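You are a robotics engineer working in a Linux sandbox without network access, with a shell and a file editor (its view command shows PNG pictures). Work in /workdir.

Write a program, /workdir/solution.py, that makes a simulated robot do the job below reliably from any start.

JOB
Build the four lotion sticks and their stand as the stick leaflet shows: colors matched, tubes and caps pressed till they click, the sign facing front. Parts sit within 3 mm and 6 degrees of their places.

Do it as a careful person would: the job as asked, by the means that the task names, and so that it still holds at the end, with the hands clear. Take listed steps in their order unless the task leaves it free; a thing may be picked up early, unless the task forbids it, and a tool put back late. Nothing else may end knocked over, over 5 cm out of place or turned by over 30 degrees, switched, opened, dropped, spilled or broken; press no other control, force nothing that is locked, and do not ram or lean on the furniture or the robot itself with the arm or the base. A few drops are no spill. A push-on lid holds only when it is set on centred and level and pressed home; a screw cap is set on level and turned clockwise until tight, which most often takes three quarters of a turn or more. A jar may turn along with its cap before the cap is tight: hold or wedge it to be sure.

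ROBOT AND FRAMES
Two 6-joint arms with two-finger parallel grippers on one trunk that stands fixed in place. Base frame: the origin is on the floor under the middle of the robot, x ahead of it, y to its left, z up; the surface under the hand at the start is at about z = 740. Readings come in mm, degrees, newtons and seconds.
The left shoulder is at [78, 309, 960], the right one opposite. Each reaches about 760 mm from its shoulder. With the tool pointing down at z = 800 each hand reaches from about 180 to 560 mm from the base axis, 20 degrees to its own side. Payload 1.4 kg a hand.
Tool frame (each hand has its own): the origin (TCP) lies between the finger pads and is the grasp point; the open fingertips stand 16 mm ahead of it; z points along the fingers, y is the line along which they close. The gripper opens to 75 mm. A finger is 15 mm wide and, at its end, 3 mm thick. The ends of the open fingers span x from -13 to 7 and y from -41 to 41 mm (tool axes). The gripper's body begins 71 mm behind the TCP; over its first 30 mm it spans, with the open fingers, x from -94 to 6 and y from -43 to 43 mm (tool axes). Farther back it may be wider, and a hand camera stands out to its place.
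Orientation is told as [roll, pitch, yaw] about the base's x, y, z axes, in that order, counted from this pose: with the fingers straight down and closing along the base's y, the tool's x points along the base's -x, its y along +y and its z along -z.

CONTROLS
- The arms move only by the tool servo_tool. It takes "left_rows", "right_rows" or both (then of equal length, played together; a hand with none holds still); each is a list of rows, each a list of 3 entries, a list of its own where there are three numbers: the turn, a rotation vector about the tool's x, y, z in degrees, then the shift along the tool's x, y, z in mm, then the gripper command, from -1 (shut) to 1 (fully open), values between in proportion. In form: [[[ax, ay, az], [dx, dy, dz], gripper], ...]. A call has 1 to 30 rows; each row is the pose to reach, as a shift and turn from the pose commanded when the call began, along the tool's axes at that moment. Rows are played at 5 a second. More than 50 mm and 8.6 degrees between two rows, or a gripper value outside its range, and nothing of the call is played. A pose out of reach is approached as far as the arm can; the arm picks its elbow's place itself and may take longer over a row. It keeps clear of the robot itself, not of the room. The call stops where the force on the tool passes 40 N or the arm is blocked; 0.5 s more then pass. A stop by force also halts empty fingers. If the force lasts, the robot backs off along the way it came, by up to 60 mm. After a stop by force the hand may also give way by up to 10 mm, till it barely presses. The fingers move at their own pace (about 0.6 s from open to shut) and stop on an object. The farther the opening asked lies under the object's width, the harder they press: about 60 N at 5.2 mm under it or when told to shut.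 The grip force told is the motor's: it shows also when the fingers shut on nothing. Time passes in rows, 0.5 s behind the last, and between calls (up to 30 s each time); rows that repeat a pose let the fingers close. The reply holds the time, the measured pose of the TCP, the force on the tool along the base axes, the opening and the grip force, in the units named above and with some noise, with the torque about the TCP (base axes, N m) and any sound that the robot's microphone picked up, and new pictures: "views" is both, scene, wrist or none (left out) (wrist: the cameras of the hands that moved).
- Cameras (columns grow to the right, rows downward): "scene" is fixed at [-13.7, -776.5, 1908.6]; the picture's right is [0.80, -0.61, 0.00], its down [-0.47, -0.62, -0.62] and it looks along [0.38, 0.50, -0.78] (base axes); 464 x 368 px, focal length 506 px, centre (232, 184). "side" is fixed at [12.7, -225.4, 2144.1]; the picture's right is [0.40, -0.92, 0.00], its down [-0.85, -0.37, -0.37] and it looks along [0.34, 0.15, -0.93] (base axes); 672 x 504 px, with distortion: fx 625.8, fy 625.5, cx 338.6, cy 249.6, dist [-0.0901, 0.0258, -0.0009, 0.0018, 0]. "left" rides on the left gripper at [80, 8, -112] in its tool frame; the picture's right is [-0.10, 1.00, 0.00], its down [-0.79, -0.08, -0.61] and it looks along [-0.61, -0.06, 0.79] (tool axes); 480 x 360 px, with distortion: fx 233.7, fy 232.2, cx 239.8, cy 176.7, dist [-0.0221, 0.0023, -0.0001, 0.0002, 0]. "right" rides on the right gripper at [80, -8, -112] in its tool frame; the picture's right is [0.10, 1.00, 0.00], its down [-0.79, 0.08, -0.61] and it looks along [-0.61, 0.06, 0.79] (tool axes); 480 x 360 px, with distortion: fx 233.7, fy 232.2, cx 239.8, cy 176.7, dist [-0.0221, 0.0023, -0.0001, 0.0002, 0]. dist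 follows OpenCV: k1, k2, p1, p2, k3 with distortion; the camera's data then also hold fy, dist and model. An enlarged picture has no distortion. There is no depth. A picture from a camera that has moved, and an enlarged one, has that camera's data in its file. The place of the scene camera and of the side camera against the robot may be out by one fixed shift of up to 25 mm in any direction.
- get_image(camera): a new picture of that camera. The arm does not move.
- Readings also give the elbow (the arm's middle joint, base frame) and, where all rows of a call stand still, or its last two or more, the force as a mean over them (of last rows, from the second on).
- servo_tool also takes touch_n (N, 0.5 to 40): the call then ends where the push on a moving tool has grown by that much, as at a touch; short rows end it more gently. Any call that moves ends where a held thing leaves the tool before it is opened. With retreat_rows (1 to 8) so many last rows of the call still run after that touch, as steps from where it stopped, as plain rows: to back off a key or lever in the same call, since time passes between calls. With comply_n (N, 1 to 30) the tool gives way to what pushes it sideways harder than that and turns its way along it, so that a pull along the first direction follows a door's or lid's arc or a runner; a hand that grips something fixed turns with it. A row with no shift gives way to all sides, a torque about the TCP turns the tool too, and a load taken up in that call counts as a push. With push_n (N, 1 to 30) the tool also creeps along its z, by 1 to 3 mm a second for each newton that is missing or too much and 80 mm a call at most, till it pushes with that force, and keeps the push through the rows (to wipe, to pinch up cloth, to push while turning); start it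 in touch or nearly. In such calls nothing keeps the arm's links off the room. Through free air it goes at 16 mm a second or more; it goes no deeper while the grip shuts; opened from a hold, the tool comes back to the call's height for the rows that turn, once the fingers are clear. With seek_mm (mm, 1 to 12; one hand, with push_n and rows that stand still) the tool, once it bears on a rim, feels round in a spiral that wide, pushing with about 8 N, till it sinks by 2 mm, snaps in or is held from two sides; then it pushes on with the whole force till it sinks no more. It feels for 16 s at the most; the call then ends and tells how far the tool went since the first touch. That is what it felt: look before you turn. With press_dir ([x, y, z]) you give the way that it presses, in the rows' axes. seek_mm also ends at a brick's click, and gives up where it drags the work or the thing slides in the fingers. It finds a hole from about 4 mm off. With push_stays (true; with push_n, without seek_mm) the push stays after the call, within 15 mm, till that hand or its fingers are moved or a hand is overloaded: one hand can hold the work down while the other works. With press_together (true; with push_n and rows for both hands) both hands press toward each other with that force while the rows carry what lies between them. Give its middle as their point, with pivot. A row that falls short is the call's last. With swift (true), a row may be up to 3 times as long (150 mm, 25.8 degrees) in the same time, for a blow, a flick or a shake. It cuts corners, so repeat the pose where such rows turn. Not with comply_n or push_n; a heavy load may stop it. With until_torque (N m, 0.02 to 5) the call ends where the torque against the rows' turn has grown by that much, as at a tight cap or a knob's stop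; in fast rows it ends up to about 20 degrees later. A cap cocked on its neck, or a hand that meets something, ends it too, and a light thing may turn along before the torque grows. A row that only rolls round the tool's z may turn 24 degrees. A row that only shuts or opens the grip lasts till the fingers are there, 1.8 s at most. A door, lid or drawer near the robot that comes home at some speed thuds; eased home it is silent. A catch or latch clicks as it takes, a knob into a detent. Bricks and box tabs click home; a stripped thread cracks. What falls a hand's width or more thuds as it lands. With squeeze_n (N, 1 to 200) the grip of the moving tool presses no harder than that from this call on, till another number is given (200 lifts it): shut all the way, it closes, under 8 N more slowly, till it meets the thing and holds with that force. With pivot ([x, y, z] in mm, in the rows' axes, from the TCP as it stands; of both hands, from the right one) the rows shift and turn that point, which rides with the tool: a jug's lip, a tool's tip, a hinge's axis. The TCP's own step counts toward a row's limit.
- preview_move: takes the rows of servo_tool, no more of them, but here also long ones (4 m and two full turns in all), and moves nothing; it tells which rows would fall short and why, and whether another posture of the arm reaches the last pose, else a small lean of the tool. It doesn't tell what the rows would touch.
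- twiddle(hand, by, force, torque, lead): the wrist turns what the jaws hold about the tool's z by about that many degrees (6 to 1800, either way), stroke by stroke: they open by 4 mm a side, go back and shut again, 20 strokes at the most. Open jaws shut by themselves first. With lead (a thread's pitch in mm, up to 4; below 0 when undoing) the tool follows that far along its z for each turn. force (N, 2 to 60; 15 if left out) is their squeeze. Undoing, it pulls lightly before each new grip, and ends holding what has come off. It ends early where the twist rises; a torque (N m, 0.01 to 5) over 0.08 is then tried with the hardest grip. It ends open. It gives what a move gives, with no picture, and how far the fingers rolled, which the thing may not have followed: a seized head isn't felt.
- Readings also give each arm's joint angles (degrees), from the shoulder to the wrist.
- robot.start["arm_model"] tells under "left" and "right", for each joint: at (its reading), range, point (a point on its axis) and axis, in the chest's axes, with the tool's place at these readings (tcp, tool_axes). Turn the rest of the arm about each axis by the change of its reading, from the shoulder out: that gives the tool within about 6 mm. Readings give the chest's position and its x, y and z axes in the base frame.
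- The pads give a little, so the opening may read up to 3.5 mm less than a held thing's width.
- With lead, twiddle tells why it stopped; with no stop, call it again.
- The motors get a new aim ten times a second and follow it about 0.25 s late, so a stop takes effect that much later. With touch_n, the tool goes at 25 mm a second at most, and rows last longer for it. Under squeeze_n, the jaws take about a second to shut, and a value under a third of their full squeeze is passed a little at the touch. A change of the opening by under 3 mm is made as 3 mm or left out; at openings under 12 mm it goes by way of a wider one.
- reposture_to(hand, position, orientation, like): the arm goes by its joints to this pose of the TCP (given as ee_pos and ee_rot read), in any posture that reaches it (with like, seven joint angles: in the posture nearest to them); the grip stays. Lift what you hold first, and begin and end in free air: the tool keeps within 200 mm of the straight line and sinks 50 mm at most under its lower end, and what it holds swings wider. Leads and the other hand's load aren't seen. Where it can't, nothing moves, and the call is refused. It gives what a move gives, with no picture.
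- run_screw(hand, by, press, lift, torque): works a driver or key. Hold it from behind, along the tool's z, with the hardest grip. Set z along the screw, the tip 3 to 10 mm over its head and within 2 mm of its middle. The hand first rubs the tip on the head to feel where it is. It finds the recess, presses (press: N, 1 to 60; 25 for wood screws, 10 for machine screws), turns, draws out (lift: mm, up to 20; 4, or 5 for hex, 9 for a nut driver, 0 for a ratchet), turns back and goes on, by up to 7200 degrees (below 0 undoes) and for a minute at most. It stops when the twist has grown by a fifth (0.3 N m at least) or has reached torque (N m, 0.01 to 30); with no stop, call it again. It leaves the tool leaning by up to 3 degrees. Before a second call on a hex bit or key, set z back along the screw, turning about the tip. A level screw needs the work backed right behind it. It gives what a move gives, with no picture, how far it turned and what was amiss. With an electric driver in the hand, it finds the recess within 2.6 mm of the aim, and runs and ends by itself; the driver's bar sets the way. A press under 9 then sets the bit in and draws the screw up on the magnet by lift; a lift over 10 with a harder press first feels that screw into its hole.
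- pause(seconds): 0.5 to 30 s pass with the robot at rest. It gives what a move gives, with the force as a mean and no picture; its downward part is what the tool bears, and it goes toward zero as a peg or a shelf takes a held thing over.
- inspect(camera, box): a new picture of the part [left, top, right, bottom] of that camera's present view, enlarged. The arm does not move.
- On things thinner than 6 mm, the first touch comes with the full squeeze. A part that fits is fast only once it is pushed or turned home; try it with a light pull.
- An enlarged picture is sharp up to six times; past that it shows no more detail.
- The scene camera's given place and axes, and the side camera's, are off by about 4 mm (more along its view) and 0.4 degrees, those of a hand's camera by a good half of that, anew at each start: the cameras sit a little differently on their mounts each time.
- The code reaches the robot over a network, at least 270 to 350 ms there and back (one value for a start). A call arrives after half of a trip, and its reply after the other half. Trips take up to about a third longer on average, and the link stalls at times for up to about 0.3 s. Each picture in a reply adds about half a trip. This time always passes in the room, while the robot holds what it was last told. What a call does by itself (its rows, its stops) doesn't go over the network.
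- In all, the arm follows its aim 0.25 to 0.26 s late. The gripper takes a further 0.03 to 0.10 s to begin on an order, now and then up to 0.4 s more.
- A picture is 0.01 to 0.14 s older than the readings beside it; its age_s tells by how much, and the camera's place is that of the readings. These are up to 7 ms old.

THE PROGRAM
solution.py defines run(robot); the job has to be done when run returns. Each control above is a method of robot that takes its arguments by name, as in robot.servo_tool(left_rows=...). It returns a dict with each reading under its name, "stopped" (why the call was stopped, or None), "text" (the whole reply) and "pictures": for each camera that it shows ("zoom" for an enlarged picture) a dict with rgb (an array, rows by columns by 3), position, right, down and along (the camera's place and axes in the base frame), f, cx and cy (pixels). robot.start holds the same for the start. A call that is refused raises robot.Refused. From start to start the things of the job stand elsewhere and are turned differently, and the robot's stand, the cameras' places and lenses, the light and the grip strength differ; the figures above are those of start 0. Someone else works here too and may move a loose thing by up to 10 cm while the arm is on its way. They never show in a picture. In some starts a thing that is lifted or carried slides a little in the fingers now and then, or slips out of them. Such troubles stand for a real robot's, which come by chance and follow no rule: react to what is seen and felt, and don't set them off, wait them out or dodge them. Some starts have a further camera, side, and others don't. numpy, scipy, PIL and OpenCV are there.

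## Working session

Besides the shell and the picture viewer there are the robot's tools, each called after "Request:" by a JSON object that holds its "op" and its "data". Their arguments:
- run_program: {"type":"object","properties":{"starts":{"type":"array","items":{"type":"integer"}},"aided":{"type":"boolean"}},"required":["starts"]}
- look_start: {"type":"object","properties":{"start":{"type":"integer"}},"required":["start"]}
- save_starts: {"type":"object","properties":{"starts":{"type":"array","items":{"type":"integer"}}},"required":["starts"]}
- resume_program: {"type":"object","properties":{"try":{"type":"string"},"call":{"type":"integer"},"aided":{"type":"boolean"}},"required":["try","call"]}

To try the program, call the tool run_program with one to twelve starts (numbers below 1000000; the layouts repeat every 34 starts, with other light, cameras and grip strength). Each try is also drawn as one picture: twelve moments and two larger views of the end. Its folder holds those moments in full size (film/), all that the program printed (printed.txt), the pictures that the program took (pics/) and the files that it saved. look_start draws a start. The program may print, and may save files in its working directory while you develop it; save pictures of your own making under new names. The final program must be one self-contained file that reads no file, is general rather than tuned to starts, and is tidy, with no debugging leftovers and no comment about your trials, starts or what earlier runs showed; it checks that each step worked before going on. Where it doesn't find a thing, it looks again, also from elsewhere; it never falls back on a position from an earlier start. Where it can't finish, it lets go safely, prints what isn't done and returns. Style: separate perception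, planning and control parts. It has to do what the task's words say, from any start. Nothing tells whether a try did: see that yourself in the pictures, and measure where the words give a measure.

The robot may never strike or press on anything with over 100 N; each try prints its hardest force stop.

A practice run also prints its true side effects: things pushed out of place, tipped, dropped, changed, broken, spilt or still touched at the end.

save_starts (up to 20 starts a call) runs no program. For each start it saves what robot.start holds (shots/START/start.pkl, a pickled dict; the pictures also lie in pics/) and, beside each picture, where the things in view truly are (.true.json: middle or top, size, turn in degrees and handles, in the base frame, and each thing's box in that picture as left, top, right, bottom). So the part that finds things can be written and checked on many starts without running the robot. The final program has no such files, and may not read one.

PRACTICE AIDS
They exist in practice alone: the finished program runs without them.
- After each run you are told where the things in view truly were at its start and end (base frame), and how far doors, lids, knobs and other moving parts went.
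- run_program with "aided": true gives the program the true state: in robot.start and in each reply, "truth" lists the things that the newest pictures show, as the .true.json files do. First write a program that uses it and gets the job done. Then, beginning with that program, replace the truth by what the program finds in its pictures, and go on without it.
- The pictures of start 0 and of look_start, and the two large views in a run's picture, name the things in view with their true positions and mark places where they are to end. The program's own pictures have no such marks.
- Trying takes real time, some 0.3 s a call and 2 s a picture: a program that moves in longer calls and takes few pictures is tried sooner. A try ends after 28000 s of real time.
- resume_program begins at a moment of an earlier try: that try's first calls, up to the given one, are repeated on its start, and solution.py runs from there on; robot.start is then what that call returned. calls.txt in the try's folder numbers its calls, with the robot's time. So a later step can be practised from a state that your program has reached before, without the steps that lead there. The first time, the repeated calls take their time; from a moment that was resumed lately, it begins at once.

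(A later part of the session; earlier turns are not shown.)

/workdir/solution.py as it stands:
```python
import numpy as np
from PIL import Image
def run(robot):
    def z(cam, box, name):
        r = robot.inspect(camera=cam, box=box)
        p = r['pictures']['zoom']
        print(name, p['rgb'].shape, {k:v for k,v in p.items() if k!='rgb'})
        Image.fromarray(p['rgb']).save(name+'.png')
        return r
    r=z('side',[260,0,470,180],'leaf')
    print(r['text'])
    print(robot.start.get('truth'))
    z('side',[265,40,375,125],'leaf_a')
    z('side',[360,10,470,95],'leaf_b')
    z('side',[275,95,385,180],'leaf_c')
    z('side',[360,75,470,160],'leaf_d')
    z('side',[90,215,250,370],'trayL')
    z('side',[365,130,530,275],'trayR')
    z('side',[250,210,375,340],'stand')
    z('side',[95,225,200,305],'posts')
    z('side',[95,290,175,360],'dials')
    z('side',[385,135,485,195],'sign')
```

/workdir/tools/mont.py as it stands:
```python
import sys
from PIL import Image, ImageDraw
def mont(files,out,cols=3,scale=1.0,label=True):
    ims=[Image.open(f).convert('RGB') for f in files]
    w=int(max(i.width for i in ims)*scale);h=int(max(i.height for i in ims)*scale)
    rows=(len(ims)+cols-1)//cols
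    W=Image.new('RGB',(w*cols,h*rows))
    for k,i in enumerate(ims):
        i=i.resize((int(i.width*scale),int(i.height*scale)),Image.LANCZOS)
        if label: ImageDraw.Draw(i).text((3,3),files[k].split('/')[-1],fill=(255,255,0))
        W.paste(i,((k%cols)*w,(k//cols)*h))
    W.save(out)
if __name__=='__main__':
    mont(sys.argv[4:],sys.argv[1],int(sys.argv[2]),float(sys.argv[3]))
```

View /tmp/a.png

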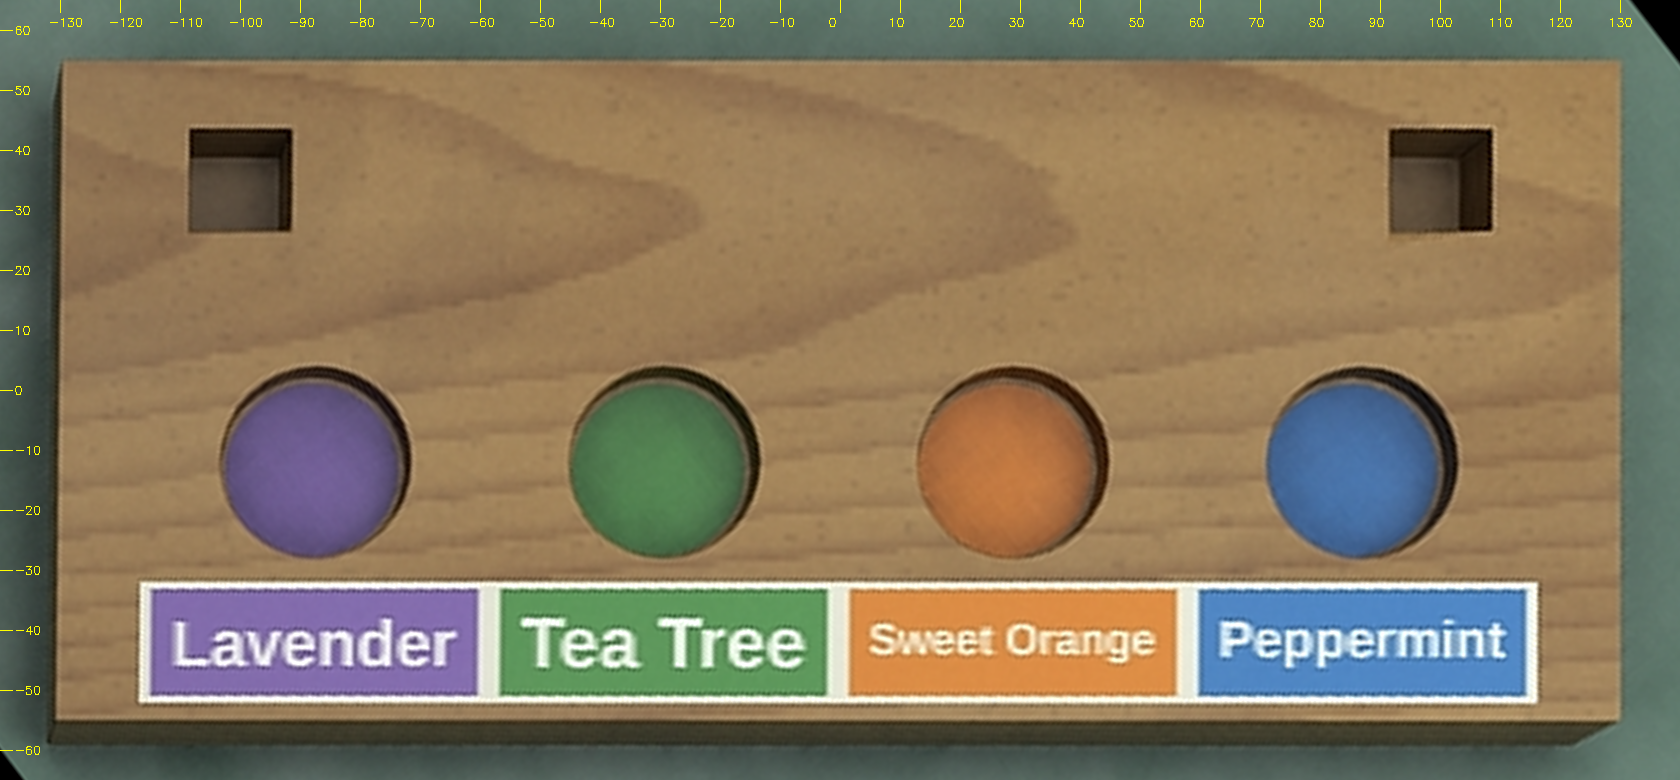

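```bash
cd /workdir; mkdir -p dev; cat > dev/base0.py <<'E'
import numpy as np, pickle, time, cv2
from scipy.spatial.transform import Rotation as Rot
R0=np.diag([-1.,1.,-1.])
def rpy2R(r): return Rot.from_euler('xyz',r,degrees=True).as_matrix()@R0
def R2rpy(R): return Rot.from_matrix(R@R0).as_euler('xyz',degrees=True)
def rv(R): return Rot.from_matrix(R).as_rotvec(degrees=True)
def Rv(v): return Rot.from_rotvec(v,degrees=True).as_matrix()
LOG=[]
class Rb:
    def __init__(s,robot):
        s.r=robot; s.st=dict(robot.start); s.g={'left':1.,'right':1.}
        s.cmd={h:s.pose(h) for h in('left','right')}
    def pose(s,h): return np.array(s.st[h+'_ee_pos'],float), rpy2R(s.st[h+'_ee_rot'])
    def call(s,name,**k):
        t=time.time()
        r=getattr(s.r,name)(**k)
        s.st.update({a:b for a,b in r.items() if a!='pictures'})
        LOG.append((name,k,{a:(b if a!='pictures' else {c:{x:y for x,y in p.items() if x!='rgb'} for c,p in b.items()}) for a,b in r.items()},time.time()-t))
        return r
    def rows(s,h,dp,dR,g=None,v=40,w=7,hold=0):
        p,R=s.cmd[h]
        g=s.g[h] if g is None else g; s.g[h]=g
        d=R.T@dp; a=R.T@rv(dR)
        n=int(max(1,np.ceil(np.linalg.norm(d)/v),np.ceil(np.linalg.norm(a)/w)))
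        rows=[[(a*k/n).tolist(),(d*k/n).tolist(),g] for k in range(1,n+1)]
        rows+= [rows[-1]]*hold
        s.cmd[h]=(p+dp,dR@R)
        return rows
    def go(s,h,p,R,g=None,v=40,w=7,hold=0,**k):
        p0,Rc=s.cmd[h]
        return s.call('servo_tool',**{h+'_rows':s.rows(h,np.array(p,float)-p0,R@Rc.T,g,v,w,hold)},**k)
    def rel(s,h,dp,drot=(0,0,0),g=None,v=40,w=7,hold=0,**k):
        return s.call('servo_tool',**{h+'_rows':s.rows(h,np.array(dp,float),Rv(drot),g,v,w,hold)},**k)
    def rep(s,h,tag=''):
        p,R=s.pose(h);pc,Rc=s.cmd[h]
        print(f"{tag} t={s.st['t']:.1f} {h} p={p.round(1)} e={(p-pc).round(1)} er={rv(R@Rc.T).round(1)} F={s.st[h+'_ft_force']} q={s.st[h+'_joint angles']} w={s.st[h+'_gripper_width']} stop={s.st['stopped']}")
    def shot(s,cam,name,box=None):
        r=s.call('get_image',camera=cam) if box is None else s.call('inspect',camera=cam,box=box)
        p=r['pictures'][cam if box is None else 'zoom']
        pickle.dump(dict(pic=p,st={k:v for k,v in s.st.items() if k not in('pictures','text','arm_model')}),open(name+'.pkl','wb'))
        cv2.imwrite(name+'.png',p['rgb'][...,::-1])
        return p
    def done(s): pickle.dump(LOG,open('log.pkl','wb'))
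E
cat > dev/e1.py <<'E'
def run(robot):
    b=Rb(robot)
    h='right'
    try:
        r=b.go(h,[400,-100,900],rpy2R([0,0,0]));print(r['text']); b.rep(h,'go')
        b.rel(h,[0,0,0]); b.rep(h,'still')
        b.rel(h,[0,0,0],hold=5); b.rep(h,'still')
        r=b.call('pause',seconds=2); b.rep(h,'pause'); print(r['text'])
        for ax in range(3):
            for d in [1,1,1,1,1,1,-1,-1,-1,-1,-1,-1,-1,-1,2,2,2,-4]:
                v=[0,0,0];v[ax]=d
                b.rel(h,v); b.rep(h,f'ax{ax} {d}')
        k=0
        for p,r in [([440,0,860],[0,0,30]),([440,0,860],[0,-15,30]),([440,0,830],[0,-30,30]),([400,-50,830],[0,0,30]),([420,-50,830],[0,0,0]),([420,-50,830],[0,0,60]),([430,-300,880],[0,0,0]),([480,-300,850],[0,0,0]),([540,-330,880],[0,-30,0])]:
            b.go(h,p,rpy2R(r),hold=1); b.rep(h,f'pose{k}')
            b.shot(h,f'r{k}'); b.shot(h,f'rz{k}',[120,60,360,240]); k+=1
        b.go(h,[300,-400,950],rpy2R([0,0,0]))
        h='left';k=0
        for p,r in [([400,330,900],[0,0,0]),([440,330,850],[0,0,0]),([500,330,900],[0,-20,0]),([440,80,860],[0,0,-30]),([440,80,860],[0,-20,-30])]:
            b.go(h,p,rpy2R(r),hold=1); b.rep(h,f'pose{k}')
            b.shot(h,f'l{k}'); b.shot(h,f'lz{k}',[120,60,360,240]); k+=1
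        b.rel(h,[0,0,0],g=-1,hold=3); b.shot(h,'lclosed')
        b.rel(h,[0,0,0],g=-0.2,hold=3); b.shot(h,'l30');b.rep(h)
    finally: b.done()
E
cat dev/base0.py dev/e1.py > solution.py
```

```text
(no output)
```

Request:
{"op": "run_program", "data": {"starts": [4]}}

```text
start 4: the program ran to its end; ended at 120 s after 105 calls; force stops 0; side effects: none; picture: runs/003_start4/film.png
truly, at the start (base frame, mm): counter stand middle [484.0, 15.0, 755.0], turned -56.0 degrees; purple twist dial middle [467.0, 299.0, 772.0], turned -91.0 degrees; purple balm refill middle [547.0, -434.0, 774.0], turned -89.0 degrees; green twist dial middle [470.0, 431.0, 772.0], turned -91.0 degrees; green balm refill middle [544.0, -302.0, 774.0], turned -89.0 degrees; orange twist dial middle [465.0, 233.0, 772.0], turned -91.0 degrees; orange balm refill middle [546.0, -368.0, 774.0], turned -89.0 degrees; blue twist dial middle [468.0, 365.0, 772.0], turned -91.0 degrees; blue balm refill middle [542.0, -236.0, 774.0], turned -89.0 degrees; slotted post middle [639.0, 377.0, 820.0], turned -91.0 degrees; slotted post middle [636.0, 277.0, 820.0], turned -91.0 degrees; wooden sign middle [640.0, -333.0, 775.0], turned -89.0 degrees; purple tube middle [543.0, 363.0, 771.0], turned -91.0 degrees; purple cap middle [467.0, -238.0, 760.0], turned -89.0 degrees; green tube middle [540.0, 231.0, 771.0], turned -91.0 degrees; green cap middle [471.0, -370.0, 760.0], turned -89.0 degrees
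truly, at the end (base frame, mm): counter stand middle [484.0, 15.0, 755.0], turned -56.0 degrees; purple twist dial middle [467.0, 299.0, 772.0], turned -91.0 degrees; purple balm refill middle [547.0, -434.0, 774.0], turned -89.0 degrees; green twist dial middle [470.0, 431.0, 772.0], turned -91.0 degrees; green balm refill middle [544.0, -302.0, 774.0], turned -89.0 degrees; orange twist dial middle [465.0, 233.0, 772.0], turned -91.0 degrees; orange balm refill middle [546.0, -368.0, 774.0], turned -89.0 degrees; blue twist dial middle [468.0, 365.0, 772.0], turned -91.0 degrees; blue balm refill middle [542.0, -236.0, 774.0], turned -89.0 degrees; slotted post middle [639.0, 377.0, 820.0], turned -91.0 degrees; slotted post middle [636.0, 277.0, 820.0], turned -91.0 degrees; wooden sign middle [640.0, -333.0, 775.0], turned -89.0 degrees; purple tube middle [543.0, 363.0, 771.0], turned -91.0 degrees; purple cap middle [467.0, -238.0, 760.0], turned -89.0 degrees; green tube middle [540.0, 231.0, 771.0], turned -91.0 degrees; green cap middle [471.0, -370.0, 760.0], turned -89.0 degrees
, 1.6, 1.2] q=[27.5, 38.1, 0.0, 71.9, 70.3, 89.8, 27.7] w=75.0 stop=None
pose0 t=70.3 right p=[434.5 -11.1 865.7] e=[ -5.5 -11.1   5.7] er=[ 0.5 -0.5 -3.4] F=[-0.5, -0.1, 1.1] q=[36.7, 68.6, 0.0, 23.7, 86.9, 89.9, 10.1] w=75.0 stop=None
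pose1 t=73.1 right p=[433.8 -12.4 861.5] e=[ -6.2 -12.4   1.5] er=[ 0.1  0.2 -3. ] F=[3.0, 2.1, 0.0] q=[37.5, 44.2, 0.0, 69.7, 51.4, 92.5, 10.2] w=75.0 stop=None
pose2 t=76.1 right p=[433.8 -11.4 831.1] e=[ -6.2 -11.4   1.1] er=[ 0.1  0.4 -3.3] F=[3.5, 2.2, -0.9] q=[38.7, 34.3, 0.0, 96.9, 19.5, 95.6, 10.5] w=75.0 stop=None
pose3 t=79.4 right p=[392.1 -59.1 833.3] e=[-7.9 -9.1  3.3] er=[ 0.3 -0.6 -3.4] F=[0.9, 0.2, -0.6] q=[35.1, 45.7, 0.0, 74.3, 59.4, 90.1, 8.5] w=75.0 stop=None
pose4 t=82.6 right p=[411.5 -60.4 832.7] e=[ -8.5 -10.4   2.7] er=[ 0.2 -0.4 -2.5] F=[1.6, 1.3, 0.6] q=[31.0, 47.7, 0.0, 70.7, 61.1, 90.1, 33.6] w=75.0 stop=None
pose5 t=86.6 right p=[411.3 -60.6 831.2] e=[ -8.7 -10.6   1.2] er=[ 0.1 -0.1 -3.6] F=[3.7, 3.2, 0.5] q=[36.3, 49.5, 0.0, 68.0, 62.4, 89.9, -20.1] w=75.0 stop=None
pose6 t=90.5 right p=[ 408.4 -311.7  879.3] e=[-21.6 -11.7  -0.7] er=[ 0.   0.  -2.7] F=[0.5, 0.6, -1.5] q=[-2.0, 29.6, 0.0, 90.3, 60.1, 90.0, 0.7] w=75.0 stop=None
pose7 t=93.2 right p=[ 458.6 -313.3  852.9] e=[-21.4 -13.3   2.9] er=[-0.  -0.4 -2.7] F=[-5.1, -0.4, -0.6] q=[-2.0, 42.1, 0.0, 76.0, 61.6, 90.0, 0.7] w=75.0 stop=None
pose8 t=96.4 right p=[ 515.4 -346.3  881.9] e=[-24.6 -16.3   1.9] er=[ 0.3 -0.  -3.2] F=[4.9, -0.2, -0.7] q=[-6.2, 26.6, 0.0, 96.7, 26.8, 88.3, -2.4] w=75.0 stop=None
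pose0 t=102.2 left p=[399.9 328.4 900.8] e=[-0.1 -1.6  0.8] er=[ 0.   0.1 -0.3] F=[-4.2, -0.2, -0.4] q=[-4.2, 26.8, 0.0, 89.5, 63.8, 90.0, -4.5] w=75.0 stop=None
pose1 t=104.7 left p=[438.7 328.9 850.9] e=[-1.3 -1.1  0.9] er=[ 0.   0.1 -0.2] F=[-3.8, 0.6, -0.4] q=[-3.9, 38.3, 0.0, 83.0, 58.8, 90.0, -4.0] w=75.0 stop=None
pose2 t=107.6 left p=[499.5 330.4 899.9] e=[-0.5  0.4 -0.1] er=[ 0.3  0.4 -0.1] F=[5.1, 0.4, 1.3] q=[-4.0, 30.4, 0.0, 84.0, 46.0, 88.9, -3.9] w=75.0 stop=None
pose3 t=111.3 left p=[439.7  80.9 860.9] e=[-0.3  0.9  0.9] er=[ 0.1 -0.2 -0.1] F=[-6.7, 4.0, 0.0] q=[30.1, 52.9, 0.0, 54.9, 72.1, 90.2, 0.0] w=75.0 stop=None
pose4 t=114.1 left p=[440.3  80.1 858.6] e=[ 0.3  0.1 -1.4] er=[-0.2  0.1  0.1] F=[4.1, -1.9, 0.3] q=[30.0, 32.2, 0.0, 91.0, 36.8, 89.9, 0.1] w=75.0 stop=None
 t=119.8 left p=[440.2  79.9 859.2] e=[ 0.2 -0.1 -0.8] er=[-0.1  0.2  0.1] F=[-0.2, 0.1, -1.5] q=[30.0, 32.2, 0.0, 90.8, 37.1, 89.9, 0.2] w=30.1 stop=None
```

```bash
cd /workdir; ls runs; cat runs/003*/printed.txt | cut -c1-220
```

```text
002_start4
003_start4
t: 2.8
left_ee_pos: [244.9, 479.1, 997.1]
left_ee_rot: [0.4, 0.1, 0.4]
left_ft_force: [0.2, 0.3, 0.5]
left_wrist_torque: [0.01, 0.04, 0.04]
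left_gripper_width: 75.0
left_finger_force: 0.1
left_joint angles: [-37.8, 3.9, 0.0, 96.6, 79.2, 90.4, -37.5]
left_elbow: [90.1, 323.0, 1223.1]
right_ee_pos: [399.9, -100.0, 900.6]
right_ee_rot: [0.3, -0.1, 0.3]
right_ft_force: [-4.9, -2.8, -1.0]
right_wrist_torque: [0.02, 0.01, 0.01]
right_gripper_width: 75.0
right_finger_force: 0.0
right_joint angles: [27.5, 37.7, 0.0, 72.4, 69.7, 89.8, 27.2]
right_elbow: [220.9, -216.0, 1169.0]
right joints allow a turn about the tool's z of: [90.0, -150.0]
chest position: [0.1, 0.0, 959.9]
chest axes: [[1.0, 0.0, 0.0], [0.0, 1.0, 0.0], [0.0, 0.0, 1.0]]
go t=2.8 right p=[ 399.9 -100.   900.6] e=[-0.1  0.   0.6] er=[ 0.3 -0.1  0.3] F=[-4.9, -2.8, -1.0] q=[27.5, 37.7, 0.0, 72.4, 69.7, 89.8, 27.2] w=75.0 stop=None
still t=3.9 right p=[400.3 -99.3 900.2] e=[0.3 0.7 0.2] er=[ 0.3 -0.1  0.4] F=[-4.2, -1.8, -0.7] q=[27.5, 37.8, 0.0, 72.3, 69.6, 89.8, 27.1] w=75.0 stop=None
still t=6.0 right p=[400.4 -99.3 900.2] e=[0.4 0.7 0.2] er=[ 0.3 -0.1  0.4] F=[-3.1, -1.6, -0.6] q=[27.5, 37.8, 0.0, 72.3, 69.6, 89.8, 27.2] w=75.0 stop=None
pause t=8.9 right p=[400.4 -99.3 900.2] e=[0.4 0.7 0.2] er=[ 0.3 -0.1  0.4] F=[-2.1, -1.0, 0.0] q=[27.5, 37.8, 0.0, 72.3, 69.6, 89.8, 27.2] w=75.0 stop=None
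t: 8.9
left_ee_pos: [244.9, 479.1, 997.1]
left_ee_rot: [0.4, 0.1, 0.4]
left_ft_force: [0.7, -0.5, 0.3]
left_mean force: [0.21, 0.02, 0.01]
left_wrist_torque: [0.02, 0.01, -0.01]
left_gripper_width: 75.0
left_finger_force: 0.1
left_joint angles: [-37.9, 3.9, 0.0, 96.6, 79.2, 90.4, -37.5]
left_elbow: [90.1, 323.0, 1223.1]
right_ee_pos: [400.4, -99.3, 900.2]
right_ee_rot: [0.3, -0.1, 0.4]
right_ft_force: [-2.1, -1.0, 0.0]
right_mean force: [-3.24, -1.65, -0.37]
right_wrist_torque: [0.02, 0.0, 0.03]
right_gripper_width: 75.0
right_finger_force: 0.3
right_joint angles: [27.5, 37.8, 0.0, 72.3, 69.6, 89.8, 27.2]
right_elbow: [220.9, -216.0, 1169.0]
chest position: [0.1, 0.0, 959.9]
chest axes: [[1.0, 0.0, 0.0], [0.0, 1.0, 0.0], [0.0, 0.0, 1.0]]
ax0 1 t=10.0 right p=[400.7 -99.3 900.1] e=[-0.3  0.7  0.1] er=[ 0.3 -0.1  0.4] F=[-5.4, -3.2, -1.7] q=[27.5, 38.0, 0.0, 72.1, 69.8, 89.8, 27.2] w=75.0 stop=None
ax0 1 t=11.1 right p=[401.6 -99.  900.2] e=[-0.4  1.   0.2] er=[0.3 0.  0.3] F=[-5.3, -2.8, -1.5] q=[27.5, 38.3, 0.0, 71.6, 70.0, 89.8, 27.2] w=75.0 stop=None
ax0 1 t=12.2 right p=[402.5 -98.9 900.5] e=[-0.5  1.1  0.5] er=[0.3 0.  0.3] F=[-3.8, -2.0, -1.6] q=[27.4, 38.5, 0.0, 71.1, 70.2, 89.8, 27.1] w=75.0 stop=None
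ax0 1 t=13.3 right p=[403.7 -98.7 900.2] e=[-0.3  1.3  0.2] er=[0.3 0.  0.3] F=[-4.2, -0.9, -0.5] q=[27.4, 38.8, 0.0, 70.8, 70.3, 89.8, 27.1] w=75.0 stop=None
ax0 1 t=14.4 right p=[404.9 -98.8 900.2] e=[-0.1  1.2  0.2] er=[0.2 0.  0.2] F=[-6.9, -2.5, -1.0] q=[27.3, 39.1, 0.0, 70.2, 70.6, 89.8, 27.1] w=75.0 stop=None
ax0 1 t=15.5 right p=[405.6 -98.9 900.4] e=[-0.4  1.1  0.4] er=[0.2 0.  0.1] F=[-6.8, -3.0, -1.0] q=[27.2, 39.3, 0.0, 69.9, 70.8, 89.8, 27.1] w=75.0 stop=None
ax0 -1 t=16.6 right p=[404.9 -98.9 900.3] e=[-0.1  1.1  0.3] er=[0.2 0.1 0.2] F=[1.2, 1.4, 0.8] q=[27.3, 39.2, 0.0, 70.0, 70.8, 89.8, 27.1] w=75.0 stop=None
ax0 -1 t=17.8 right p=[403.2 -99.1 899.5] e=[-0.8  0.9 -0.5] er=[0.1 0.3 0.2] F=[4.1, 2.9, 0.8] q=[27.4, 39.2, 0.0, 70.3, 70.8, 89.8, 27.2] w=75.0 stop=None
ax0 -1 t=18.8 right p=[402.  -99.9 899. ] e=[-1.   0.1 -1. ] er=[-0.   0.5  0.2] F=[6.0, 1.7, 0.1] q=[27.3, 38.9, 0.0, 70.9, 70.6, 89.8, 27.1] w=75.0 stop=None
ax0 -1 t=19.9 right p=[401.  -99.6 898.9] e=[-1.   0.4 -1.1] er=[-0.   0.5  0.3] F=[4.1, 3.0, 1.9] q=[27.4, 38.7, 0.0, 71.2, 70.5, 89.8, 27.2] w=75.0 stop=None
ax0 -1 t=21.0 right p=[399.7 -99.6 899. ] e=[-1.3  0.4 -1. ] er=[-0.   0.5  0.3] F=[5.1, 2.2, 0.5] q=[27.5, 38.5, 0.0, 71.6, 70.4, 89.8, 27.2] w=75.0 stop=None
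ax0 -1 t=22.1 right p=[399.4 -99.7 898.9] e=[-0.6  0.3 -1.1] er=[-0.   0.6  0.3] F=[4.0, 1.9, -1.1] q=[27.5, 38.4, 0.0, 71.7, 70.4, 89.8, 27.2] w=75.0 stop=None
ax0 -1 t=23.2 right p=[ 397.8 -100.3  899.2] e=[-1.2 -0.3 -0.8] er=[-0.   0.5  0.3] F=[4.9, 2.5, 1.0] q=[27.6, 38.0, 0.0, 72.4, 70.1, 89.8, 27.3] w=75.0 stop=None
ax0 -1 t=24.4 right p=[ 396.7 -100.1  899.2] e=[-1.3 -0.1 -0.8] er=[-0.   0.5  0.3] F=[5.7, 2.2, 0.1] q=[27.6, 37.7, 0.0, 72.8, 69.9, 89.8, 27.3] w=75.0 stop=None
ax0 2 t=25.4 right p=[399.7 -99.6 900.7] e=[-0.3  0.4  0.7] er=[0.2 0.1 0.2] F=[-5.3, -3.3, -1.7] q=[27.5, 37.9, 0.0, 72.1, 70.0, 89.8, 27.3] w=75.0 stop=None
ax0 2 t=26.6 right p=[401.7 -99.6 900.6] e=[-0.3  0.4  0.6] er=[0.2 0.  0.1] F=[-4.2, -1.4, -1.3] q=[27.4, 38.2, 0.0, 71.6, 70.1, 89.8, 27.3] w=75.0 stop=None
ax0 2 t=27.7 right p=[404.  -99.3 900.7] e=[0.  0.7 0.7] er=[ 0.2 -0.  -0. ] F=[-4.7, -2.3, -1.0] q=[27.3, 38.8, 0.0, 70.6, 70.5, 89.8, 27.3] w=75.0 stop=None
ax0 -4 t=28.8 right p=[ 400.  -100.   899.1] e=[ 0.   0.  -0.9] er=[-0.   0.4  0.2] F=[5.2, 3.3, 1.3] q=[27.5, 38.4, 0.0, 71.8, 70.2, 89.8, 27.3] w=75.0 stop=None
ax1 1 t=29.9 right p=[398.8 -99.2 898.8] e=[-1.2 -0.2 -1.2] er=[-0.   0.5  0.3] F=[1.4, 0.5, -0.4] q=[27.6, 38.3, 0.0, 71.9, 70.2, 89.8, 27.4] w=75.0 stop=None
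ax1 1 t=31.0 right p=[399.9 -98.3 899.5] e=[-0.1 -0.3 -0.5] er=[0.1 0.3 0.3] F=[-2.1, -1.9, -1.2] q=[27.7, 38.4, 0.0, 71.6, 70.3, 89.8, 27.4] w=75.0 stop=None
ax1 1 t=32.0 right p=[399.4 -97.  899.4] e=[-0.6  0.  -0.6] er=[0.1 0.3 0.3] F=[-2.4, -1.8, -1.0] q=[27.8, 38.4, 0.0, 71.6, 70.2, 89.8, 27.5] w=75.0 stop=None
ax1 1 t=33.2 right p=[400.  -95.8 901. ] e=[0.  0.2 1. ] er=[0.2 0.1 0.3] F=[-2.8, -2.1, -0.6] q=[28.0, 38.4, 0.0, 71.2, 70.4, 89.8, 27.7] w=75.0 stop=None
ax1 1 t=34.2 right p=[400.  -94.5 900.7] e=[0.  0.5 0.7] er=[0.2 0.1 0.3] F=[-4.3, -2.2, -1.1] q=[28.1, 38.5, 0.0, 71.0, 70.4, 89.8, 27.8] w=75.0 stop=None
ax1 1 t=35.4 right p=[400.1 -94.4 900.7] e=[ 0.1 -0.4  0.7] er=[0.2 0.  0.3] F=[-4.4, -1.2, -0.4] q=[28.1, 38.5, 0.0, 71.0, 70.4, 89.8, 27.8] w=75.0 stop=None
ax1 -1 t=36.4 right p=[400.1 -94.4 900.7] e=[0.1 0.6 0.7] er=[0.2 0.  0.3] F=[-3.5, -2.2, -0.5] q=[28.1, 38.5, 0.0, 71.0, 70.4, 89.8, 27.8] w=75.0 stop=None
ax1 -1 t=37.5 right p=[400.4 -95.  900.7] e=[0.4 1.  0.7] er=[0.2 0.  0.2] F=[-0.6, -0.5, 0.0] q=[28.0, 38.5, 0.0, 71.0, 70.4, 89.8, 27.8] w=75.0 stop=None
ax1 -1 t=38.6 right p=[399.9 -96.4 900.3] e=[-0.1  0.6  0.3] er=[0.1 0.2 0.1] F=[2.9, 2.6, 0.1] q=[27.9, 38.5, 0.0, 71.3, 70.4, 89.8, 27.8] w=75.0 stop=None
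ax1 -1 t=39.7 right p=[399.3 -97.6 899.5] e=[-0.7  0.4 -0.5] er=[-0.   0.4  0. ] F=[3.8, 2.3, 0.8] q=[27.8, 38.4, 0.0, 71.5, 70.3, 89.8, 27.8] w=75.0 stop=None
ax1 -1 t=40.8 right p=[399.3 -98.7 899.3] e=[-0.7  0.3 -0.7] er=[ 0.   0.4 -0.1] F=[3.8, 1.8, 0.4] q=[27.6, 38.4, 0.0, 71.7, 70.3, 89.8, 27.8] w=75.0 stop=None
ax1 -1 t=41.8 right p=[399.2 -98.7 899.3] e=[-0.8  1.3 -0.7] er=[ 0.   0.5 -0.1] F=[4.0, 2.3, 0.1] q=[27.6, 38.4, 0.0, 71.7, 70.3, 89.8, 27.8] w=75.0 stop=None
ax1 -1 t=42.9 right p=[399.  -99.8 899.3] e=[-1.   1.2 -0.7] er=[-0.1  0.5 -0.2] F=[3.9, 2.4, 1.0] q=[27.5, 38.2, 0.0, 72.0, 70.3, 89.8, 27.7] w=75.0 stop=None
ax1 -1 t=44.0 right p=[ 398.5 -100.8  899.4] e=[-1.5  1.2 -0.6] er=[-0.1  0.5 -0.3] F=[4.4, 2.6, -0.5] q=[27.4, 38.0, 0.0, 72.3, 70.2, 89.8, 27.7] w=75.0 stop=None
ax1 2 t=45.1 right p=[399.  -99.5 899.7] e=[-1.   0.5 -0.3] er=[ 0.   0.3 -0.2] F=[2.4, 0.8, -0.4] q=[27.5, 38.1, 0.0, 72.1, 70.1, 89.8, 27.7] w=75.0 stop=None
ax1 2 t=46.2 right p=[398.8 -98.2 900. ] e=[-1.2 -0.2  0. ] er=[ 0.1  0.3 -0. ] F=[-3.4, -2.4, -1.7] q=[27.7, 38.1, 0.0, 71.9, 70.2, 89.8, 27.7] w=75.0 stop=None
ax1 2 t=47.3 right p=[400.  -95.7 900.7] e=[0.  0.3 0.7] er=[0.2 0.  0.2] F=[-4.5, -1.9, -0.1] q=[28.0, 38.3, 0.0, 71.3, 70.2, 89.8, 27.8] w=75.0 stop=None
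ax1 -4 t=48.4 right p=[398.5 -99.6 898.7] e=[-1.5  0.4 -1.3] er=[ 0.   0.5 -0.1] F=[4.3, 2.3, -0.3] q=[27.6, 38.2, 0.0, 72.2, 70.1, 89.8, 27.7] w=75.0 stop=None
ax2 1 t=49.5 right p=[398.5 -99.7 899.5] e=[-1.5  0.3 -1.5] er=[ 0.   0.4 -0.1] F=[3.1, 2.1, 0.0] q=[27.6, 38.0, 0.0, 72.2, 70.1, 89.8, 27.7] w=75.0 stop=None
ax2 1 t=50.6 right p=[398.5 -99.8 899.7] e=[-1.5  0.2 -2.3] er=[ 0.   0.4 -0.1] F=[1.3, 1.3, -1.1] q=[27.6, 38.0, 0.0, 72.1, 70.2, 89.8, 27.7] w=75.0 stop=None
ax2 1 t=51.6 right p=[399.  -99.6 900.8] e=[-1.   0.4 -2.2] er=[ 0.   0.4 -0.2] F=[0.1, 1.2, -1.1] q=[27.5, 38.0, 0.0, 71.9, 70.4, 89.8, 27.7] w=75.0 stop=None
ax2 1 t=52.8 right p=[400.1 -98.8 903. ] e=[ 0.1  1.2 -1. ] er=[ 0.1  0.2 -0.2] F=[-1.3, -1.1, -1.7] q=[27.5, 38.1, 0.0, 71.3, 70.7, 89.8, 27.7] w=75.0 stop=None
ax2 1 t=53.9 right p=[399.9 -98.9 904. ] e=[-0.1  1.1 -1. ] er=[ 0.1  0.2 -0.1] F=[-0.2, 0.1, -0.5] q=[27.6, 38.1, 0.0, 71.1, 70.9, 89.8, 27.7] w=75.0 stop=None
ax2 1 t=54.9 right p=[400.  -98.9 904.7] e=[ 0.   1.1 -1.3] er=[ 0.1  0.2 -0.1] F=[-1.6, -0.7, -1.8] q=[27.6, 38.0, 0.0, 71.0, 71.1, 89.8, 27.7] w=75.0 stop=None
ax2 -1 t=56.1 right p=[400.  -98.9 904.8] e=[ 0.   1.1 -0.2] er=[ 0.1  0.2 -0.1] F=[-0.8, 0.5, -1.7] q=[27.6, 38.0, 0.0, 71.0, 71.1, 89.8, 27.7] w=75.0 stop=None
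ax2 -1 t=57.2 right p=[399.8 -99.7 903.8] e=[-0.2  0.3 -0.2] er=[ 0.   0.3 -0.2] F=[-0.4, 1.4, 0.1] q=[27.5, 38.0, 0.0, 71.2, 71.0, 89.8, 27.7] w=75.0 stop=None
ax2 -1 t=58.3 right p=[399.8 -99.4 903.2] e=[-0.2  0.6  0.2] er=[ 0.1  0.3 -0.2] F=[2.1, 0.8, 0.7] q=[27.5, 38.1, 0.0, 71.3, 70.9, 89.8, 27.7] w=75.0 stop=None
ax2 -1 t=59.4 right p=[399.9 -99.5 902.8] e=[-0.1  0.5  0.8] er=[ 0.1  0.3 -0.2] F=[1.4, 1.0, 0.2] q=[27.5, 38.1, 0.0, 71.4, 70.8, 89.8, 27.7] w=75.0 stop=None
ax2 -1 t=60.5 right p=[399.6 -99.6 901.6] e=[-0.4  0.4  0.6] er=[ 0.1  0.3 -0.2] F=[0.3, 1.4, 1.5] q=[27.5, 38.1, 0.0, 71.6, 70.5, 89.8, 27.7] w=75.0 stop=None
ax2 -1 t=61.6 right p=[399.4 -99.6 900.5] e=[-0.6  0.4  0.5] er=[ 0.   0.3 -0.2] F=[1.2, 1.5, 1.1] q=[27.5, 38.1, 0.0, 71.9, 70.2, 89.8, 27.7] w=75.0 stop=None
ax2 -1 t=62.8 right p=[399.3 -99.6 900.4] e=[-0.7  0.4  1.4] er=[ 0.   0.3 -0.2] F=[1.1, 1.3, 0.4] q=[27.5, 38.1, 0.0, 71.9, 70.2, 89.8, 27.7] w=75.0 stop=None
ax2 -1 t=63.8 right p=[399.5 -99.9 899. ] e=[-0.5  0.1  1. ] er=[ 0.   0.3 -0.2] F=[1.2, 0.4, 1.3] q=[27.5, 38.1, 0.0, 72.2, 69.9, 89.8, 27.7] w=75.0 stop=None
ax2 2 t=65.0 right p=[399.7 -99.4 900.1] e=[-0.3  0.6  0.1] er=[ 0.1  0.1 -0.2] F=[2.1, 1.2, 0.4] q=[27.5, 38.1, 0.0, 72.0, 70.0, 89.8, 27.7] w=75.0 stop=None
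ax2 2 t=66.1 right p=[399.4 -99.6 900.6] e=[-0.6  0.4 -1.4] er=[ 0.   0.3 -0.1] F=[-0.2, 0.0, -0.9] q=[27.5, 38.0, 0.0, 71.9, 70.3, 89.8, 27.7] w=75.0 stop=None
ax2 2 t=67.4 right p=[400.  -99.3 902.5] e=[ 0.   0.7 -1.5] er=[ 0.1  0.2 -0.2] F=[-0.2, -1.4, -1.5] q=[27.5, 38.0, 0.0, 71.4, 70.7, 89.8, 27.7] w=75.0 stop=None
ax2 -4 t=68.4 right p=[399.2 -99.6 900.6] e=[-0.8  0.4  0.6] er=[ 0.   0.3 -0.1] F=[2.7, 1.6, 1.2] q=[27.5, 38.1, 0.0, 71.9, 70.3, 89.8, 27.7] w=75.0 stop=None
pose0 t=70.3 right p=[434.5 -11.1 865.7] e=[ -5.5 -11.1   5.7] er=[ 0.5 -0.5 -3.4] F=[-0.5, -0.1, 1.1] q=[36.7, 68.6, 0.0, 23.7, 86.9, 89.9, 10.1] w=75.0 stop=None
pose1 t=73.1 right p=[433.8 -12.4 861.5] e=[ -6.2 -12.4   1.5] er=[ 0.1  0.2 -3. ] F=[3.0, 2.1, 0.0] q=[37.5, 44.2, 0.0, 69.7, 51.4, 92.5, 10.2] w=75.0 stop=None
pose2 t=76.1 right p=[433.8 -11.4 831.1] e=[ -6.2 -11.4   1.1] er=[ 0.1  0.4 -3.3] F=[3.5, 2.2, -0.9] q=[38.7, 34.3, 0.0, 96.9, 19.5, 95.6, 10.5] w=75.0 stop=None
pose3 t=79.4 right p=[392.1 -59.1 833.3] e=[-7.9 -9.1  3.3] er=[ 0.3 -0.6 -3.4] F=[0.9, 0.2, -0.6] q=[35.1, 45.7, 0.0, 74.3, 59.4, 90.1, 8.5] w=75.0 stop=None
pose4 t=82.6 right p=[411.5 -60.4 832.7] e=[ -8.5 -10.4   2.7] er=[ 0.2 -0.4 -2.5] F=[1.6, 1.3, 0.6] q=[31.0, 47.7, 0.0, 70.7, 61.1, 90.1, 33.6] w=75.0 stop=None
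pose5 t=86.6 right p=[411.3 -60.6 831.2] e=[ -8.7 -10.6   1.2] er=[ 0.1 -0.1 -3.6] F=[3.7, 3.2, 0.5] q=[36.3, 49.5, 0.0, 68.0, 62.4, 89.9, -20.1] w=75.0 stop=None
pose6 t=90.5 right p=[ 408.4 -311.7  879.3] e=[-21.6 -11.7  -0.7] er=[ 0.   0.  -2.7] F=[0.5, 0.6, -1.5] q=[-2.0, 29.6, 0.0, 90.3, 60.1, 90.0, 0.7] w=75.0 stop=None
pose7 t=93.2 right p=[ 458.6 -313.3  852.9] e=[-21.4 -13.3   2.9] er=[-0.  -0.4 -2.7] F=[-5.1, -0.4, -0.6] q=[-2.0, 42.1, 0.0, 76.0, 61.6, 90.0, 0.7] w=75.0 stop=None
pose8 t=96.4 right p=[ 515.4 -346.3  881.9] e=[-24.6 -16.3   1.9] er=[ 0.3 -0.  -3.2] F=[4.9, -0.2, -0.7] q=[-6.2, 26.6, 0.0, 96.7, 26.8, 88.3, -2.4] w=75.0 stop=None
pose0 t=102.2 left p=[399.9 328.4 900.8] e=[-0.1 -1.6  0.8] er=[ 0.   0.1 -0.3] F=[-4.2, -0.2, -0.4] q=[-4.2, 26.8, 0.0, 89.5, 63.8, 90.0, -4.5] w=75.0 stop=None
pose1 t=104.7 left p=[438.7 328.9 850.9] e=[-1.3 -1.1  0.9] er=[ 0.   0.1 -0.2] F=[-3.8, 0.6, -0.4] q=[-3.9, 38.3, 0.0, 83.0, 58.8, 90.0, -4.0] w=75.0 stop=None
pose2 t=107.6 left p=[499.5 330.4 899.9] e=[-0.5  0.4 -0.1] er=[ 0.3  0.4 -0.1] F=[5.1, 0.4, 1.3] q=[-4.0, 30.4, 0.0, 84.0, 46.0, 88.9, -3.9] w=75.0 stop=None
pose3 t=111.3 left p=[439.7  80.9 860.9] e=[-0.3  0.9  0.9] er=[ 0.1 -0.2 -0.1] F=[-6.7, 4.0, 0.0] q=[30.1, 52.9, 0.0, 54.9, 72.1, 90.2, 0.0] w=75.0 stop=None
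pose4 t=114.1 left p=[440.3  80.1 858.6] e=[ 0.3  0.1 -1.4] er=[-0.2  0.1  0.1] F=[4.1, -1.9, 0.3] q=[30.0, 32.2, 0.0, 91.0, 36.8, 89.9, 0.1] w=75.0 stop=None
 t=119.8 left p=[440.2  79.9 859.2] e=[ 0.2 -0.1 -0.8] er=[-0.1  0.2  0.1] F=[-0.2, 0.1, -1.5] q=[30.0, 32.2, 0.0, 90.8, 37.1, 89.9, 0.2] w=30.1 stop=None
```

```bash
cd /workdir/runs/003*; python3 ../../tools/mont.py /tmp/a.png 4 1 r?.png l?.png lclosed.png l30.png; python3 ../../tools/mont.py /tmp/b.png 3 1 rz0.png rz2.png rz3.png rz7.png lz1.png lz3.png; python3 -c "
import pickle
d=pickle.load(open('rz0.pkl','rb'))['pic'];print({k:(v if k!='rgb' else v.shape) for k,v in d.items()})
L=pickle.load(open('log.pkl','rb'))
print([ (l[0],round(l[3],2)) for l in L[55:80]]); print([l[2]['text'] for l in L if 'reach' in l[2]['text']][0])"
```

```text
{'position': array([365.5, -53.7, 977.5]), 'right': array([-0.5312,  0.8472,  0.0027]), 'down': array([0.6642, 0.4145, 0.6222]), 'along': array([ 0.5259,  0.3323, -0.7829]), 'f': 457.7, 'cx': 239.7, 'cy': 232.5, 'age_s': 0.044, 'rgb': (358, 480, 3)}
[('servo_tool', 0.57), ('servo_tool', 0.66), ('servo_tool', 0.49), ('servo_tool', 0.97), ('get_image', 0.64), ('inspect', 0.57), ('servo_tool', 0.96), ('get_image', 0.6), ('inspect', 0.62), ('servo_tool', 0.94), ('get_image', 0.61), ('inspect', 0.63), ('servo_tool', 1.16), ('get_image', 0.53), ('inspect', 0.54), ('servo_tool', 1.03), ('get_image', 0.69), ('inspect', 0.55), ('servo_tool', 1.5), ('get_image', 0.6), ('inspect', 0.56), ('servo_tool', 1.69), ('get_image', 0.69), ('inspect', 0.69), ('servo_tool', 0.89)]
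t: 70.3
left_ee_pos: [245.0, 479.1, 997.1]
left_ee_rot: [0.5, 0.1, 0.4]
left_ft_force: [-0.5, 0.0, 0.5]
left_wrist_torque: [0.01, -0.03, 0.02]
left_gripper_width: 75.0
left_finger_force: 0.1
left_joint angles: [-37.8, 3.9, 0.0, 96.6, 79.2, 90.4, -37.5]
left_elbow: [90.1, 323.0, 1223.1]
right_ee_pos: [434.5, -11.1, 865.7]
right_ee_rot: [0.2, -0.7, 26.6]
right_ft_force: [-0.5, -0.1, 1.1]
right_wrist_torque: [0.0, -0.03, -0.02]
right_gripper_width: 75.0
right_finger_force: 0.1
right_joint angles: [36.7, 68.6, 0.0, 23.7, 86.9, 89.9, 10.1]
right_elbow: [273.0, -141.0, 1057.0]
right hand out of reach, approached as far as the arm can: row 5 (row 5: joint 4 at its end (1 is at the shoulder); short by 13.0 mm and 3.0 degrees)
right joints allow a turn about the tool's z of: [110.0, -130.0]
chest position: [0.1, 0.0, 959.9]
chest axes: [[1.0, 0.0, 0.0], [0.0, 1.0, 0.0], [0.0, 0.0, 1.0]]
```

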